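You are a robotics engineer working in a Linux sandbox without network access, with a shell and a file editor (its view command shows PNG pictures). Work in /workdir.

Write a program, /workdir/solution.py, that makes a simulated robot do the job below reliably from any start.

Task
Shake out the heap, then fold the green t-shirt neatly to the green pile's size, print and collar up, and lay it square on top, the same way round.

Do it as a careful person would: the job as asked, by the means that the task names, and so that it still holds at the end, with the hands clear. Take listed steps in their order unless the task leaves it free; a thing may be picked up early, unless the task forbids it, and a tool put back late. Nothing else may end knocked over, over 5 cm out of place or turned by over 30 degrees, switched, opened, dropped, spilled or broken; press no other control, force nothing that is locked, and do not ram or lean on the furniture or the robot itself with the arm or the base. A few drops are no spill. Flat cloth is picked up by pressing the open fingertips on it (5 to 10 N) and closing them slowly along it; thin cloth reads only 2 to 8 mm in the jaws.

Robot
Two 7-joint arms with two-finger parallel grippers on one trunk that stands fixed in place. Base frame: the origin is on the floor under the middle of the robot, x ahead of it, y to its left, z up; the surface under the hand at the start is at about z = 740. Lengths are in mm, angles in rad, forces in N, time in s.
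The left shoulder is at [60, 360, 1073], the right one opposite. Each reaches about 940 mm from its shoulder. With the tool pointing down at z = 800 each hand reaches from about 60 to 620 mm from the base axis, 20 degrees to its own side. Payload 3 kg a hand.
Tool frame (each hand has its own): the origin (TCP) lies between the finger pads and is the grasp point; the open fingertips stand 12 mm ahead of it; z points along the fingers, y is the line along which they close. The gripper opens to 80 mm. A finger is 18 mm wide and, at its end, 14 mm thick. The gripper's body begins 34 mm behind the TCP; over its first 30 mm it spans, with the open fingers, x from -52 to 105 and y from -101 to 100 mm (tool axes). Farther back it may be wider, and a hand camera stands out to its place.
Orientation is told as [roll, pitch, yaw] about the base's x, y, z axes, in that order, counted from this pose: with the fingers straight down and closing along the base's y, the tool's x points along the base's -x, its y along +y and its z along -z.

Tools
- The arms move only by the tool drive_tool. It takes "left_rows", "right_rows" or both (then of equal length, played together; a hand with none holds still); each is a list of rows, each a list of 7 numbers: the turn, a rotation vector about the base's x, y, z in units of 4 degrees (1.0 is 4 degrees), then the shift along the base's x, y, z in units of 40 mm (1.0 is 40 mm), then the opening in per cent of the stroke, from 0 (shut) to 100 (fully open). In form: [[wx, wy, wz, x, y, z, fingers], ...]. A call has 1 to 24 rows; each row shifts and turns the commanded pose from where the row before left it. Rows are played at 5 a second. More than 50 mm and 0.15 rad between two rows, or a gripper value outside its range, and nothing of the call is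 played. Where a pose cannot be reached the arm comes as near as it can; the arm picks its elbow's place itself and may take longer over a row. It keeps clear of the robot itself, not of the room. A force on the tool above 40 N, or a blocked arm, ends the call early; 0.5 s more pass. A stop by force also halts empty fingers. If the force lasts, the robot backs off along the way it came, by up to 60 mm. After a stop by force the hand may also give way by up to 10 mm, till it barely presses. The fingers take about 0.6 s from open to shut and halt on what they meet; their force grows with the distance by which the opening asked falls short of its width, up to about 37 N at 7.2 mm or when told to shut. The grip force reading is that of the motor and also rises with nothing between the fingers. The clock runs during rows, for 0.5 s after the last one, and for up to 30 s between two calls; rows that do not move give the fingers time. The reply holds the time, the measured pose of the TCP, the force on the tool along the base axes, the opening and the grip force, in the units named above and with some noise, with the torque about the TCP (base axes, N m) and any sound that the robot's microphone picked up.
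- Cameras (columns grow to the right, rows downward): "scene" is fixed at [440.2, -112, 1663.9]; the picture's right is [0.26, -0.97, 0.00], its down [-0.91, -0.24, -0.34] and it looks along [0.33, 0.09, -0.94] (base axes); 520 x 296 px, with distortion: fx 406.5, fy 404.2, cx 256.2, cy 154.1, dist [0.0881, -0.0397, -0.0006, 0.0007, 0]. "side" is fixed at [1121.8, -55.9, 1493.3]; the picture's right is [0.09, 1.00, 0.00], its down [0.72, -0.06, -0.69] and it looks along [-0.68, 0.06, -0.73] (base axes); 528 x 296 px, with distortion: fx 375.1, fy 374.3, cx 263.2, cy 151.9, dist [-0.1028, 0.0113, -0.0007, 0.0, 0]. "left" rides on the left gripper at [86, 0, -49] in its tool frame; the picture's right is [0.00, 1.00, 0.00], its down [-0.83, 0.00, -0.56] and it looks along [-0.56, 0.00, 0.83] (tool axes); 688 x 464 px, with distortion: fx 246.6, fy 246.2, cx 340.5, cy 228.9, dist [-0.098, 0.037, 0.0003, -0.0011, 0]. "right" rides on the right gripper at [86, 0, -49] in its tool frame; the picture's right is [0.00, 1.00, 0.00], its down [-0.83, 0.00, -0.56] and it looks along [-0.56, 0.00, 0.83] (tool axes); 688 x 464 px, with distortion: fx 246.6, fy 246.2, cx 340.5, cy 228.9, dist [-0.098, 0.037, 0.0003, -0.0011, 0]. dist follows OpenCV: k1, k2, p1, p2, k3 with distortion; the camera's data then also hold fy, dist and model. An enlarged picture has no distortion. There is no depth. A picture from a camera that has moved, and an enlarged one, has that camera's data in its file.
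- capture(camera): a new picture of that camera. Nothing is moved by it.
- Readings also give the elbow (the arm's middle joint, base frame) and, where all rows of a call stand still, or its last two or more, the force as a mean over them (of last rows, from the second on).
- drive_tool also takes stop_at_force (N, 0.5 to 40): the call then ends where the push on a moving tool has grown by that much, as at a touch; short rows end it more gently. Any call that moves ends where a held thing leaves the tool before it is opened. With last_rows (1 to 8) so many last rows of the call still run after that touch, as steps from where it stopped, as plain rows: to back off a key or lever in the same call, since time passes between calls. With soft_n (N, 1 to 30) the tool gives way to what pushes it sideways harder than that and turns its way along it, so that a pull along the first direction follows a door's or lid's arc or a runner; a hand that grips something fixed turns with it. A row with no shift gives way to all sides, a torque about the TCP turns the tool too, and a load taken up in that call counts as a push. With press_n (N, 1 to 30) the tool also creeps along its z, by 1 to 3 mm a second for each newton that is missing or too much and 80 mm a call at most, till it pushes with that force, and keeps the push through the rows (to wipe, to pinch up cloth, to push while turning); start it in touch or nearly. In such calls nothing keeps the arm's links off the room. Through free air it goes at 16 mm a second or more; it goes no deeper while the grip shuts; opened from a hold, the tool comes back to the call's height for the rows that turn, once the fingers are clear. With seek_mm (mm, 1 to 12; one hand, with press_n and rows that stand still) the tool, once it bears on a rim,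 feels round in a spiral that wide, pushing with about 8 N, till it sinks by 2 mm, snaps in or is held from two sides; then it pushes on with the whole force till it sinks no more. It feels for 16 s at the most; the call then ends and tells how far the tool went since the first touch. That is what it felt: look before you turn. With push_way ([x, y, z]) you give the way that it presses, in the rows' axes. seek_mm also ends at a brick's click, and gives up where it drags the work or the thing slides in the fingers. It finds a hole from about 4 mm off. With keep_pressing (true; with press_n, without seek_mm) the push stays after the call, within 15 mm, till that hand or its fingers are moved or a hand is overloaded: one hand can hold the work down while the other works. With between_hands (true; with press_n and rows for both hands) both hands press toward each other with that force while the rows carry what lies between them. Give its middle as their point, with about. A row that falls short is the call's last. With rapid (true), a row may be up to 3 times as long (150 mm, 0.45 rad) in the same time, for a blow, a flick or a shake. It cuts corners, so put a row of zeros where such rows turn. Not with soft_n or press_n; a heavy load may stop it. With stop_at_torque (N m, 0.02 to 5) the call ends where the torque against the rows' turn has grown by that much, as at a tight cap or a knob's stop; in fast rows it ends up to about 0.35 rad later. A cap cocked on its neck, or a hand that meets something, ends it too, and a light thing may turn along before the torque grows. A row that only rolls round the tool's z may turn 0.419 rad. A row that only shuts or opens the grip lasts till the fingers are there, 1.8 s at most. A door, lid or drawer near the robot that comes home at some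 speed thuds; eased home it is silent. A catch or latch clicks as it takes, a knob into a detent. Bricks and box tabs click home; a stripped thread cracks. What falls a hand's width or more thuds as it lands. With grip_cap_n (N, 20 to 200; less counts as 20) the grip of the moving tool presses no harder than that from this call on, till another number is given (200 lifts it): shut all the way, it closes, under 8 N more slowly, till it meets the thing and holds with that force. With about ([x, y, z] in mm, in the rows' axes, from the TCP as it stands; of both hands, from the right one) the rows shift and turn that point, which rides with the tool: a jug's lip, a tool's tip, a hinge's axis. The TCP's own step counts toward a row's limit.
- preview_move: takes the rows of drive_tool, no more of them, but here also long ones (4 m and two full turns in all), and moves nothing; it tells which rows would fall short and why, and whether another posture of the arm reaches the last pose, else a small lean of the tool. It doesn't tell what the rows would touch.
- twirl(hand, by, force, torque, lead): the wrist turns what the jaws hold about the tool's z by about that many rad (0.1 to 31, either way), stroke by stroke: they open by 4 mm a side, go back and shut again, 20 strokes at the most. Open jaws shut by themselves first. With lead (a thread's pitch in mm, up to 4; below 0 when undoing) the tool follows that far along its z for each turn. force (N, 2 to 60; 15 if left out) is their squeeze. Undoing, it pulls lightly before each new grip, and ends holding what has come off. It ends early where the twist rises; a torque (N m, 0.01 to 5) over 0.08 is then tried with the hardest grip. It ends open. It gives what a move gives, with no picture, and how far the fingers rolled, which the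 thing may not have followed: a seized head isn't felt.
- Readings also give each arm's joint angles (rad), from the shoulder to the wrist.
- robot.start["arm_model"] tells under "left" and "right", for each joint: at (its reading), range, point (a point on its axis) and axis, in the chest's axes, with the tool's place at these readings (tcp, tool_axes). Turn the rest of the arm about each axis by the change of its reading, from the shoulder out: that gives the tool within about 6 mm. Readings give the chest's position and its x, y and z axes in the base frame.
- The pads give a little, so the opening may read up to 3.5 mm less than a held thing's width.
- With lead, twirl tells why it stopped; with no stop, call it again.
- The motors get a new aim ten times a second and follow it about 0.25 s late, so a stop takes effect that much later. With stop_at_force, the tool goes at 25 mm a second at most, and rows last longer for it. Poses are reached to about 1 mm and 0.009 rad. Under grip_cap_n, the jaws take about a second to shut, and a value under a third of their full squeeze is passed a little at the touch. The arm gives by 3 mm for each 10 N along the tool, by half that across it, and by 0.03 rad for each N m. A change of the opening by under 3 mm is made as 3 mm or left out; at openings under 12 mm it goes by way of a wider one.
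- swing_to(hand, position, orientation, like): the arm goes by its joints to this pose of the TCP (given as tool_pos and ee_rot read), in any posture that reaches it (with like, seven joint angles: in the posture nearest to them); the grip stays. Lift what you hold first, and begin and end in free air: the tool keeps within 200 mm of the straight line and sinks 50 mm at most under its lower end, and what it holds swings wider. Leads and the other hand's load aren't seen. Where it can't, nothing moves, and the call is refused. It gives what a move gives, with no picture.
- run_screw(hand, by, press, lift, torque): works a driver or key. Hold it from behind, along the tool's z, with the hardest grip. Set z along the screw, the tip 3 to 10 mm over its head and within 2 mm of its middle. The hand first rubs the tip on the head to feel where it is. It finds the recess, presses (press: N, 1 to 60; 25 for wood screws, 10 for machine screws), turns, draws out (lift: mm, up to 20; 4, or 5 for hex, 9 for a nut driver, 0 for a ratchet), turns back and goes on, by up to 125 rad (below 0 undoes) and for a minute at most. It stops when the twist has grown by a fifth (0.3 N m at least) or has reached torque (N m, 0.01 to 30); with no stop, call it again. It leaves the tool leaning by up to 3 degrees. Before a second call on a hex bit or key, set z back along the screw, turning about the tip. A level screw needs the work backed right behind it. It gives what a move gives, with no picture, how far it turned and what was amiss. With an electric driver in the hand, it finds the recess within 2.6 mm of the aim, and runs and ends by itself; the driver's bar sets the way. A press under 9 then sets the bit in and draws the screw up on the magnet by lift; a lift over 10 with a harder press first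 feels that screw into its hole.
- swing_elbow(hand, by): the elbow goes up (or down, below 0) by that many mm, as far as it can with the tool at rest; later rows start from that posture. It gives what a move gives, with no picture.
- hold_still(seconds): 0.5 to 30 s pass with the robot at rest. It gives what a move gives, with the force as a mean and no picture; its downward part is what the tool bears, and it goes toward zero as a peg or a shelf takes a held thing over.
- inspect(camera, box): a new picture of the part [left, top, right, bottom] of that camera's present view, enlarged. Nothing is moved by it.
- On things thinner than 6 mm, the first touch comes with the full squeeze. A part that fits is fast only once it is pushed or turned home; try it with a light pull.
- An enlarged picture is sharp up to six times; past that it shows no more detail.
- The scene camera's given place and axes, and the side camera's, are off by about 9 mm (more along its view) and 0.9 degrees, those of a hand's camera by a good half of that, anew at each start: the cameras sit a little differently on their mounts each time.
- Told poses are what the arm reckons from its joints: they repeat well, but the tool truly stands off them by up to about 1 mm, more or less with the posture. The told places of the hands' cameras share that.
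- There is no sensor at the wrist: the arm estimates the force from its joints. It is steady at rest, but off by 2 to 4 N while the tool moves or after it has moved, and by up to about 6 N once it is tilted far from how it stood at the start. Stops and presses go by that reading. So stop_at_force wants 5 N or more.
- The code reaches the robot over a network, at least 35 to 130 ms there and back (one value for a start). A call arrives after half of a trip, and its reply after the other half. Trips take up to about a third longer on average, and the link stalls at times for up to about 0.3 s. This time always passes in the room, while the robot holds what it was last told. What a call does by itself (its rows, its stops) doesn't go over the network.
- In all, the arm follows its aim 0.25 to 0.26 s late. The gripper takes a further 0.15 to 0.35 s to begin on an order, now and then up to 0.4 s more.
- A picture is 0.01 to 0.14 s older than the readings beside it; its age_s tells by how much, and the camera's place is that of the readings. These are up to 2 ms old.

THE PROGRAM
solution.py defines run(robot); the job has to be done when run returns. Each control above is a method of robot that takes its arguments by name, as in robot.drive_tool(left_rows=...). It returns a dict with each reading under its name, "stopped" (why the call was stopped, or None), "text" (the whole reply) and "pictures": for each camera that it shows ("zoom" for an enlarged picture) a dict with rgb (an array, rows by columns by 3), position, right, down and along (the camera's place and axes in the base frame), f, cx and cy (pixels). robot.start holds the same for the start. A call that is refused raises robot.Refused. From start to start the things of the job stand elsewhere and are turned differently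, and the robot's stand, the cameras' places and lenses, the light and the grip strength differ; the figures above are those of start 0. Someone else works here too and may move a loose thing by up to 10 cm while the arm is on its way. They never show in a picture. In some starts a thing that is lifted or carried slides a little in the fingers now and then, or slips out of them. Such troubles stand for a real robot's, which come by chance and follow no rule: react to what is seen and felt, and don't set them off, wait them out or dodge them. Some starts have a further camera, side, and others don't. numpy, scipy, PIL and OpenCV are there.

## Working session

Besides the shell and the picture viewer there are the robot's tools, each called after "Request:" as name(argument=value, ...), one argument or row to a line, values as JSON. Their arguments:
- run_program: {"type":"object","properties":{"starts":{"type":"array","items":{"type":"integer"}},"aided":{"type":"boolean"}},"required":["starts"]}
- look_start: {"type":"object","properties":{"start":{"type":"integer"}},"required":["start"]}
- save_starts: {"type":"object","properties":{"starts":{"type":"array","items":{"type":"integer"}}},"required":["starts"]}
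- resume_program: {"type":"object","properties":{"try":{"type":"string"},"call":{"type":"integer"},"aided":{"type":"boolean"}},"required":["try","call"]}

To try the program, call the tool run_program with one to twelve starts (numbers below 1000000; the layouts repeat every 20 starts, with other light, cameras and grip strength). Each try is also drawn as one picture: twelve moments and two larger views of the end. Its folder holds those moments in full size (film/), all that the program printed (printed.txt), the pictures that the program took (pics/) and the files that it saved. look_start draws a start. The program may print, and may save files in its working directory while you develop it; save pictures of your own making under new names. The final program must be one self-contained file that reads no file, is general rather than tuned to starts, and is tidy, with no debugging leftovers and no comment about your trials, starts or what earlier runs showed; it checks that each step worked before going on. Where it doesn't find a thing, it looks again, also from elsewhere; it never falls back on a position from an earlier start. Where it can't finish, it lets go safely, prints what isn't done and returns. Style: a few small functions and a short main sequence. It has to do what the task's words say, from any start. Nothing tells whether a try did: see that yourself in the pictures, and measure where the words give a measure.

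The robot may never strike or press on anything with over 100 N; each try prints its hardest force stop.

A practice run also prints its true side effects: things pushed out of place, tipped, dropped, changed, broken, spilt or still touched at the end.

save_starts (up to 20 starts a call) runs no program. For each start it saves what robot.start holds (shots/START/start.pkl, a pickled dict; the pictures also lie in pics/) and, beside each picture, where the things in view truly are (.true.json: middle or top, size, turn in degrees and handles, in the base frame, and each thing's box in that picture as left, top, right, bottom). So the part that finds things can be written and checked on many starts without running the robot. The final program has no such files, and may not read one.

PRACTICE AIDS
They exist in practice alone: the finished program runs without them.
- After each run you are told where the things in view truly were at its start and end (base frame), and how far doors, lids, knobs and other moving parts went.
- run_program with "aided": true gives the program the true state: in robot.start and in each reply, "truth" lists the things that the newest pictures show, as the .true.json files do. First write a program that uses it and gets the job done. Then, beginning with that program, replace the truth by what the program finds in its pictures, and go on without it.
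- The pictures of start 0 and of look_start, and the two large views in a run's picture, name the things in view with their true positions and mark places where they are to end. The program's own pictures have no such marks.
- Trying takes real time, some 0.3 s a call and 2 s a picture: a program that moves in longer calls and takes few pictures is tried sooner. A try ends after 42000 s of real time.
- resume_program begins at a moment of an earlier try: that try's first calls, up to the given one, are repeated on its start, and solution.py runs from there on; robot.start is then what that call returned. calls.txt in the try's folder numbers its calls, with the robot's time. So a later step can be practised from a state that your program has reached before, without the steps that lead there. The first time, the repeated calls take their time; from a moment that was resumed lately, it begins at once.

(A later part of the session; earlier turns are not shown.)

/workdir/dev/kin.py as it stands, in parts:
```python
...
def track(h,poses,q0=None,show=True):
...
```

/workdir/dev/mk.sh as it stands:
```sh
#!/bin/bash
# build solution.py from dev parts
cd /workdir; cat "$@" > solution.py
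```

View /workdir/dev/v.png

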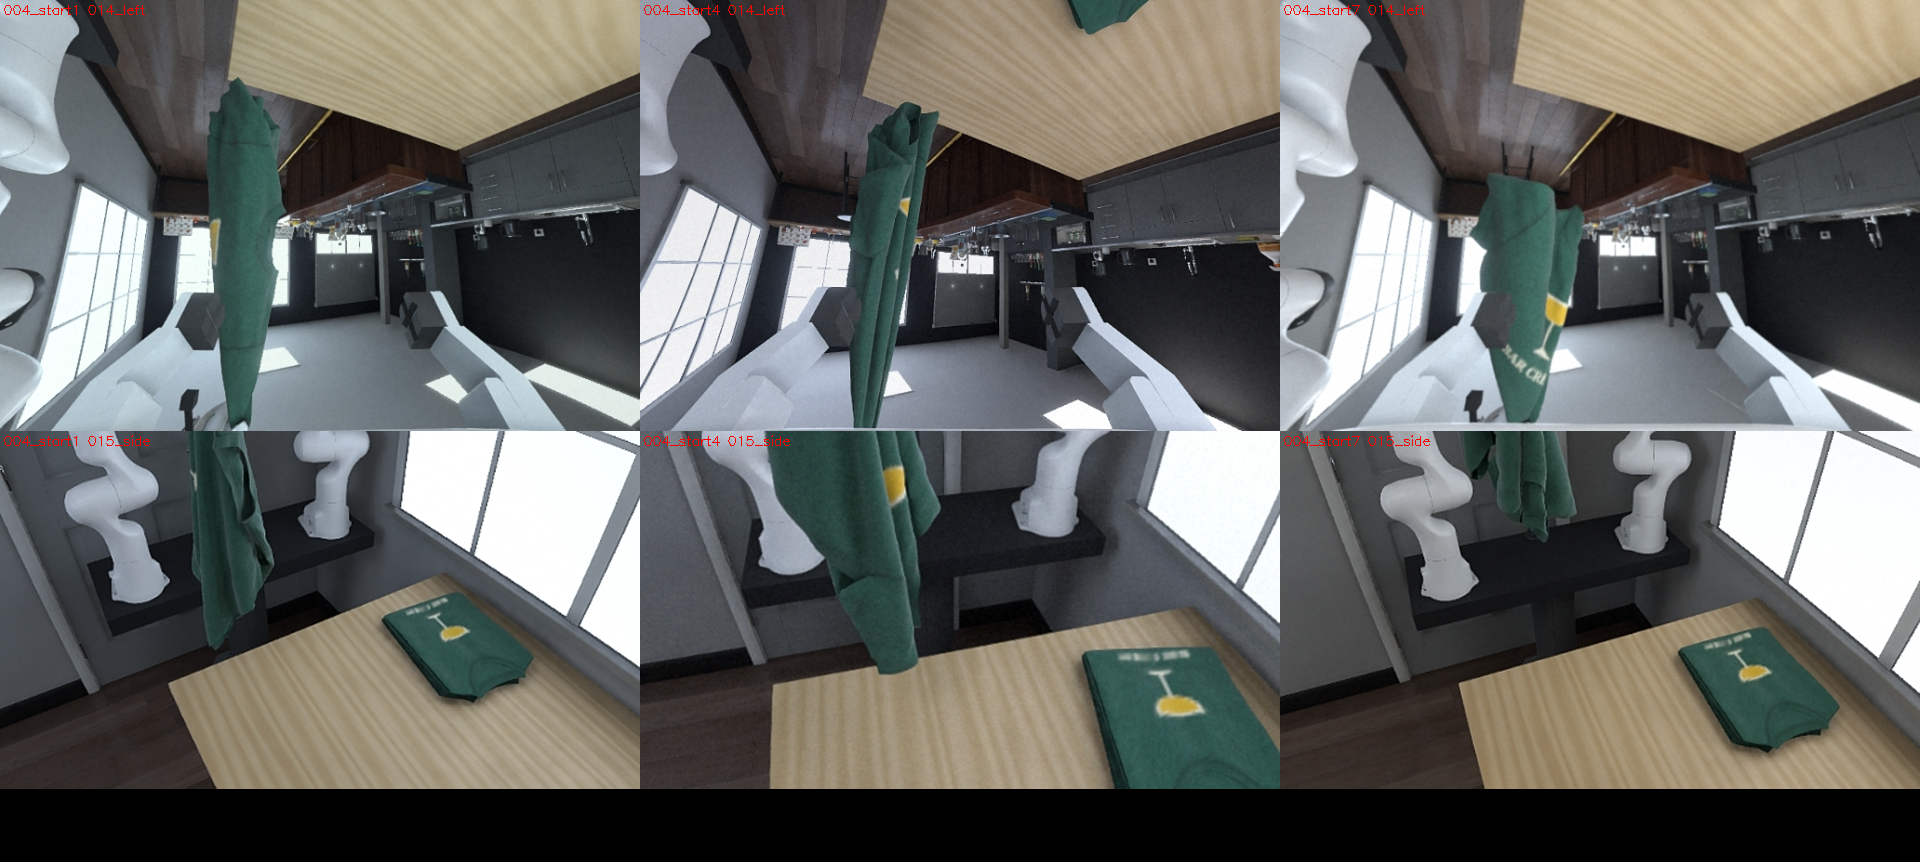

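```bash
cd /workdir; cat > /tmp/t.py <<'E'
import sys; sys.path.insert(0,'/workdir/dev')
from kin import *
from base import aim
track('left',[([620,250,1000],aim(-50,25,-30)),([600,100,1050],aim(-30,0,-30)),([650,-20,755],aim(-30,0,30)),([650,-20,755],aim(-30,0,120)),([700,230,1300],aim(-10,30,0)),([850,230,1250],aim(-10,50,0)),([450,230,900],aim(-10,0,0)),([520,150,1230],aim(0,-15))])
track('right',[([780,-110,760],aim(0,0)),([700,-150,1100],aim(20,20)),([620,-60,1620],aim(25,60)),([620,-260,1330],aim(10,40)),([700,-530,1300],aim(0,30)),([850,-530,1250],aim(0,50)),([450,-530,900],aim(0,0)),([520,-150,1230],aim(0,-15))])
E
python3 /tmp/t.py
cat > dev/base.py <<'E'
import time
import cv2
import numpy as np
from scipy.spatial.transform import Rotation as Rot

DOWN = np.diag([-1.0, 1.0, -1.0])
HANDS = ("left", "right")
TABLE = 740.0
T0 = time.time()

def rpy(roll=0, pitch=0, yaw=0):
    return Rot.from_euler("xyz", [roll, pitch, yaw], degrees=True).as_matrix() @ DOWN

def frame(z, y):
    z = np.array(z, float); z /= np.linalg.norm(z)
    y = np.array(y, float); y -= z * (y @ z); y /= np.linalg.norm(y)
    return np.column_stack([np.cross(y, z), y, z])

def aim(heading=0, tilt=0, spin=0):
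    """Fingers leaning by tilt toward heading, rolled by spin; as a tuple so that it can be blended."""
    return Rot.from_euler("ZYZ", [heading, -tilt, spin], degrees=True).as_matrix() @ DOWN

class Bot:
    def __init__(self, robot):
        self.robot = robot
        self.now = dict(robot.start)
        self.grip = {h: (0.0 if self.now[h + "_width"] < 15 else min(80, self.now[h + "_width"])) for h in HANDS}
    def take(self, r):
        self.now.update(r)
        return r
    def pos(self, h): return np.array(self.now[h + "_tool_pos"], float)
    def rot(self, h): return Rot.from_euler("xyz", self.now[h + "_ee_rot"]).as_matrix() @ DOWN
    def width(self, h): return self.now[h + "_width"]
    def play(self, paths, **opt):
        """paths: hand -> list of (pos, rot, grip mm), one a row"""
        n = len(next(iter(paths.values())))
        for k in range(0, n, 24):
            args = {}
            for h, path in paths.items():
                p, R = (self.pos(h), self.rot(h)) if k == 0 else path[k - 1][:2]
                rows = []
                for q, S, g in path[k:k + 24]:
                    w = Rot.from_matrix(S @ R.T).as_rotvec(degrees=True) / 4
                    rows.append([float(v) for v in (*w, *((np.array(q) - p) / 40), min(100, g / 0.8))])
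                    p, R = np.array(q, float), S
                    self.grip[h] = g
                args[h + "_rows"] = rows
            big = max(max(np.linalg.norm(r[:3]) * np.radians(4) / 0.149, np.linalg.norm(r[3:6]) * 40 / 49.9) for rows in args.values() for r in rows)
            r = self.take(self.robot.drive_tool(**args, **opt, **({"rapid": True} if big > 1 else {})))
            if r["stopped"]:
                print("stopped:", r["stopped"])
                break
        return r
    def go(self, speed=240, hold=0, opt={}, ease=True, **routes):
        """routes: hand=[(pos, rot, grip), ...] waypoints of equal number; None keeps."""
        keys = {}
        for h, route in routes.items():
            route = [route] if isinstance(route, tuple) else route
            ks = [(self.pos(h), self.rot(h), self.grip[h])]
            for w in route:
                w = tuple(w) + (None,) * (3 - len(w))
                ks.append(tuple(ks[-1][i] if w[i] is None else (np.array(w[i], float) if i < 2 else w[i]) for i in range(3)))
            keys[h] = ks
        m = max(len(k) for k in keys.values())
        for k in keys.values(): k += [k[-1]] * (m - len(k))
        cost = [max(max(np.linalg.norm(k[i + 1][0] - k[i][0]), 330 * Rot.from_matrix(k[i + 1][1] @ k[i][1].T).magnitude(), 1e-3) for k in keys.values()) for i in range(m - 1)]
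        edge = np.r_[0, np.cumsum(cost)]
        n = int(np.ceil(edge[-1] / (speed / 5)))
        steps = np.ones(n)
        if ease and speed > 150 and n > 2:
            steps = np.r_[0.5, np.ones(n - 1), 0.5]
        at = np.r_[np.cumsum(steps) / steps.sum() * edge[-1], [edge[-1]] * hold]
        paths = {}
        for h, k in keys.items():
            paths[h] = []
            for s in at:
                i = int(np.clip(np.searchsorted(edge, s) - 1, 0, m - 2))
                u = min(1, (s - edge[i]) / cost[i])
                w = Rot.from_matrix(k[i + 1][1] @ k[i][1].T).as_rotvec()
                paths[h].append((k[i][0] + (k[i + 1][0] - k[i][0]) * u, Rot.from_rotvec(w * u).as_matrix() @ k[i][1], k[i + 1][2]))
        r = self.play(paths, **opt)
        for h, k in keys.items():
            e = np.linalg.norm(self.pos(h) - k[-1][0])
            if e > 6 and not opt: print("  MISS", h, round(e), np.round(k[-1][0]))
        return r
    def snap(self, *cams):
        out = {}
        for c in cams:
            r = self.take(self.robot.capture(camera=c))
            out[c] = r["pictures"][c]
        return out
    def say(self, tag=""):
        n = self.now
        print(tag, "t=%.1f" % n["time"], "wall=%.0f" % (time.time() - T0), *[f"{h[0]}:{np.round(n[h+'_tool_pos']).astype(int)} w={n[h+'_width']} F={n[h+'_contact_force']}" for h in HANDS], "el", round(n["left_elbow"][1]), flush=True)
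    def truth(self, show=True):
        for t in self.now.get("truth", []):
            if t["name"] == "green t-shirt":
                if show: print("   T", *[np.array(c, int) for c in t["own_corners"]], "neck", np.array(t["neck"], int), "open", t["lies_open"], "top", t["top_z"])
                return t

def start_no():
    import os, re
    return int(re.search(r"start(\d+)", os.getcwd()).group(1))

def joints(b):
    print("   q", *[f"{h[0]} {b.now[h+'_joint angles']} el {b.now[h+'_elbow']}" for h in HANDS])

def pinch(b, force=7, z=756, **spots):
    """spots: hand=(xy, R, opening)"""
    b.go(speed=350, **{h: [([*xy[:2], max(z + 90, min(b.pos(h)[2], 900))], R, o), ([*xy[:2], z + 25],)] for h, (xy, R, o) in spots.items()})
    b.go(speed=120, **{h: ([*xy[:2], z],) for h, (xy, R, o) in spots.items()})
    b.go(hold=1, opt=dict(press_n=force), **{h: (None,) for h in spots})
    b.say("pressed")
    b.go(opt=dict(press_n=force), **{h: (None, None, 0) for h in spots})
    b.say("shut")
E
cat > dev/e3.py <<'E'

def run(robot):
    b = Bot(robot)
    s = start_no()
    c = np.array(b.truth()["own_corners"])
    mid = np.array(b.truth(False)["centre"])
    first = 2 if s % 2 == 0 else 0
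    d = (mid - c[first])[:2]; d /= np.linalg.norm(d)
    b.go(speed=400, left=([620, 250, 1000], aim(-50, 25, -30)), right=([*c[first][:2], 950], aim()))
    pinch(b, right=(c[first][:2] + d * (8 if first else 0), aim(), 60 if first else 40))
    b.go(speed=350, right=[([650, -180, 1100], aim(20, 20)), ([620, -60, 1620], aim(25, 60))], hold=2)
    b.snap("left", "right", "side"); b.say("hang"); t = b.truth()
    c = np.array(t["own_corners"])
    low = int(np.argmin(c[:, 2])); L = 1620 - c[low, 2]
    p = b.pos("right")
    p1 = p + [650 - c[low, 0], -20 - c[low, 1], TABLE - c[low, 2]]
    b.go(speed=250, right=[(p1,), (p1 + [0, -260, -230], aim(10, 40))], left=([560, 130, 1050], aim(-40, 0, 0)))
    b.snap("left", "right", "side"); b.say("laid"); t = b.truth()
    c = np.array(t["own_corners"])
    pinch(b, left=(c[low, :2] + [0, -18], aim(-90, 0, 0), 60))
    D = L - 35
    b.go(speed=300, left=[([650, 0, 950], aim(-90, 0)), ([720, 230, 1320], aim(-10, 30, -80))], right=[(None,), ([720, 230 - D, 1320], aim(0, 30))])
    b.snap("left", "right", "side"); b.say("diag"); b.truth(); joints(b)
    v = s % 6 // 2
    def both(pts, **k):
        b.go(left=[([x, 230, z], aim(-10, tl, -80)) for x, z, tl in pts], right=[([x, 230 - D, z], aim(0, tl)) for x, z, tl in pts], **k)
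    if v == 0:
        both([(870, 1270, 50)], speed=250, hold=2)
        both([(450, 820, 0)], speed=250)
    elif v == 1:
        both([(500, 1330, 20)], speed=300)
        both([(830, 1250, 40), (780, 1100, 30), (450, 820, 0)], speed=700, ease=False)
    else:
        both([(400, 1250, 10), (400, 880, 0), (760, 820, 15)], speed=300)
    b.snap("left", "right", "side", "scene"); b.say("down"); b.truth(); joints(b)
    b.go(left=(None, None, 50), right=(None, None, 50))
    b.go(speed=400, left=[(b.pos("left") + [0, 0, 100],), ([520, 200, 1230], aim(0, -15), 80)], right=[(b.pos("right") + [0, 0, 100],), ([520, -200, 1230], aim(0, -15), 80)])
    b.snap("left", "right", "side", "scene"); b.say("end"); b.truth(); joints(b)
E
dev/mk.sh dev/base.py dev/e3.py
```

```text
left [ 620  250 1000] err 0/0 worst 0 q [ 0.06  0.05  0.11  2.31  0.57  0.52 -1.69] elbow [ 156.  345. 1385.] wrist [ 481.  289. 1173.] ymax 360
left [ 600  100 1050] err 0/0 worst 0 q [ 0.27  0.17  0.19  1.9  -0.04  1.07 -0.57] elbow [ 186.  309. 1370.] wrist [ 522.  140. 1257.] ymax 360
left [650 -20 755] err 0/0 worst 0 q [ 0.56  0.92  0.02  1.52 -0.02  0.71  0.59] elbow [ 315.  200. 1200.] wrist [577.  29. 962.] ymax 360
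left [650 -20 755] err 0/0 worst 0 q [ 0.8   0.94 -0.27  1.51  0.33  0.74  1.96] elbow [ 287.  159. 1194.] wrist [569.  14. 962.] ymax 360
left [ 700  230 1300] err 0/0 worst 0 q [ 0.65  0.   -0.44  1.66 -0.02  0.95  0.03] elbow [ 142.  343. 1389.] wrist [ 523.  264. 1435.] ymax 360
left [ 850  230 1250] err 0/0 worst 0 q [ 0.49  0.4  -0.4   1.45  0.31  0.45 -0.2 ] elbow [ 246.  296. 1334.] wrist [ 636.  250. 1317.] ymax 360
left [450 230 900] err 0/0 worst 0 q [ 0.75 -0.09 -0.44  2.69 -0.08  0.54  0.2 ] elbow [ 117.  355. 1395.] wrist [ 368.  262. 1107.] ymax 383
left [ 520  150 1230] err 0/0 worst 0 q [ 0.79 -0.   -0.4   1.63  0.1   1.76  0.39] elbow [ 136.  330. 1389.] wrist [ 495.  184. 1451.] ymax 407
right [ 780 -110  760] err 0/0 worst 0 q [ 0.28  1.12  0.09  1.11 -0.1   0.91  0.38] elbow [ 366. -266. 1137.] wrist [ 698. -143.  967.] ymax -110
right [ 700 -150 1100] err 0/0 worst 0 q [ 0.11  0.2   0.21  1.86 -0.04  0.75 -0.  ] elbow [ 198. -327. 1367.] wrist [ 556. -202. 1264.] ymax -114
right [ 620  -60 1620] err 0/0 worst 0 q [ 0.24  0.17  0.35  0.84 -0.17  1.1   0.1 ] elbow [ 180. -302. 1371.] wrist [ 422. -162. 1648.] ymax -97
right [ 620 -260 1330] err 0/0 worst 0 q [ 0.02 -0.33  0.13  2.02  0.07  0.75 -0.05] elbow [  35. -350. 1398.] wrist [ 422. -291. 1432.] ymax -111
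right [ 700 -530 1300] err 0/0 worst 0 q [-0.14  0.04 -0.15  1.6   0.18  1.   -0.35] elbow [ 153. -386. 1385.] wrist [ 525. -499. 1438.] ymax -293
right [ 850 -530 1250] err 0/0 worst 0 q [-0.16  0.42 -0.08  1.38  0.41  0.52 -0.48] elbow [ 259. -399. 1329.] wrist [ 641. -489. 1323.] ymax -360
right [ 450 -530  900] err 0/0 worst 0 q [-0.22 -0.05 -0.2   2.64 -0.02  0.55 -0.4 ] elbow [ 121. -390. 1392.] wrist [ 369. -496. 1107.] ymax -356
right [ 520 -150 1230] err 0/0 worst 0 q [ 0.12 -0.    0.26  1.63  0.1   1.76  0.39] elbow [ 135. -329. 1389.] wrist [ 495. -184. 1451.] ymax -150
```

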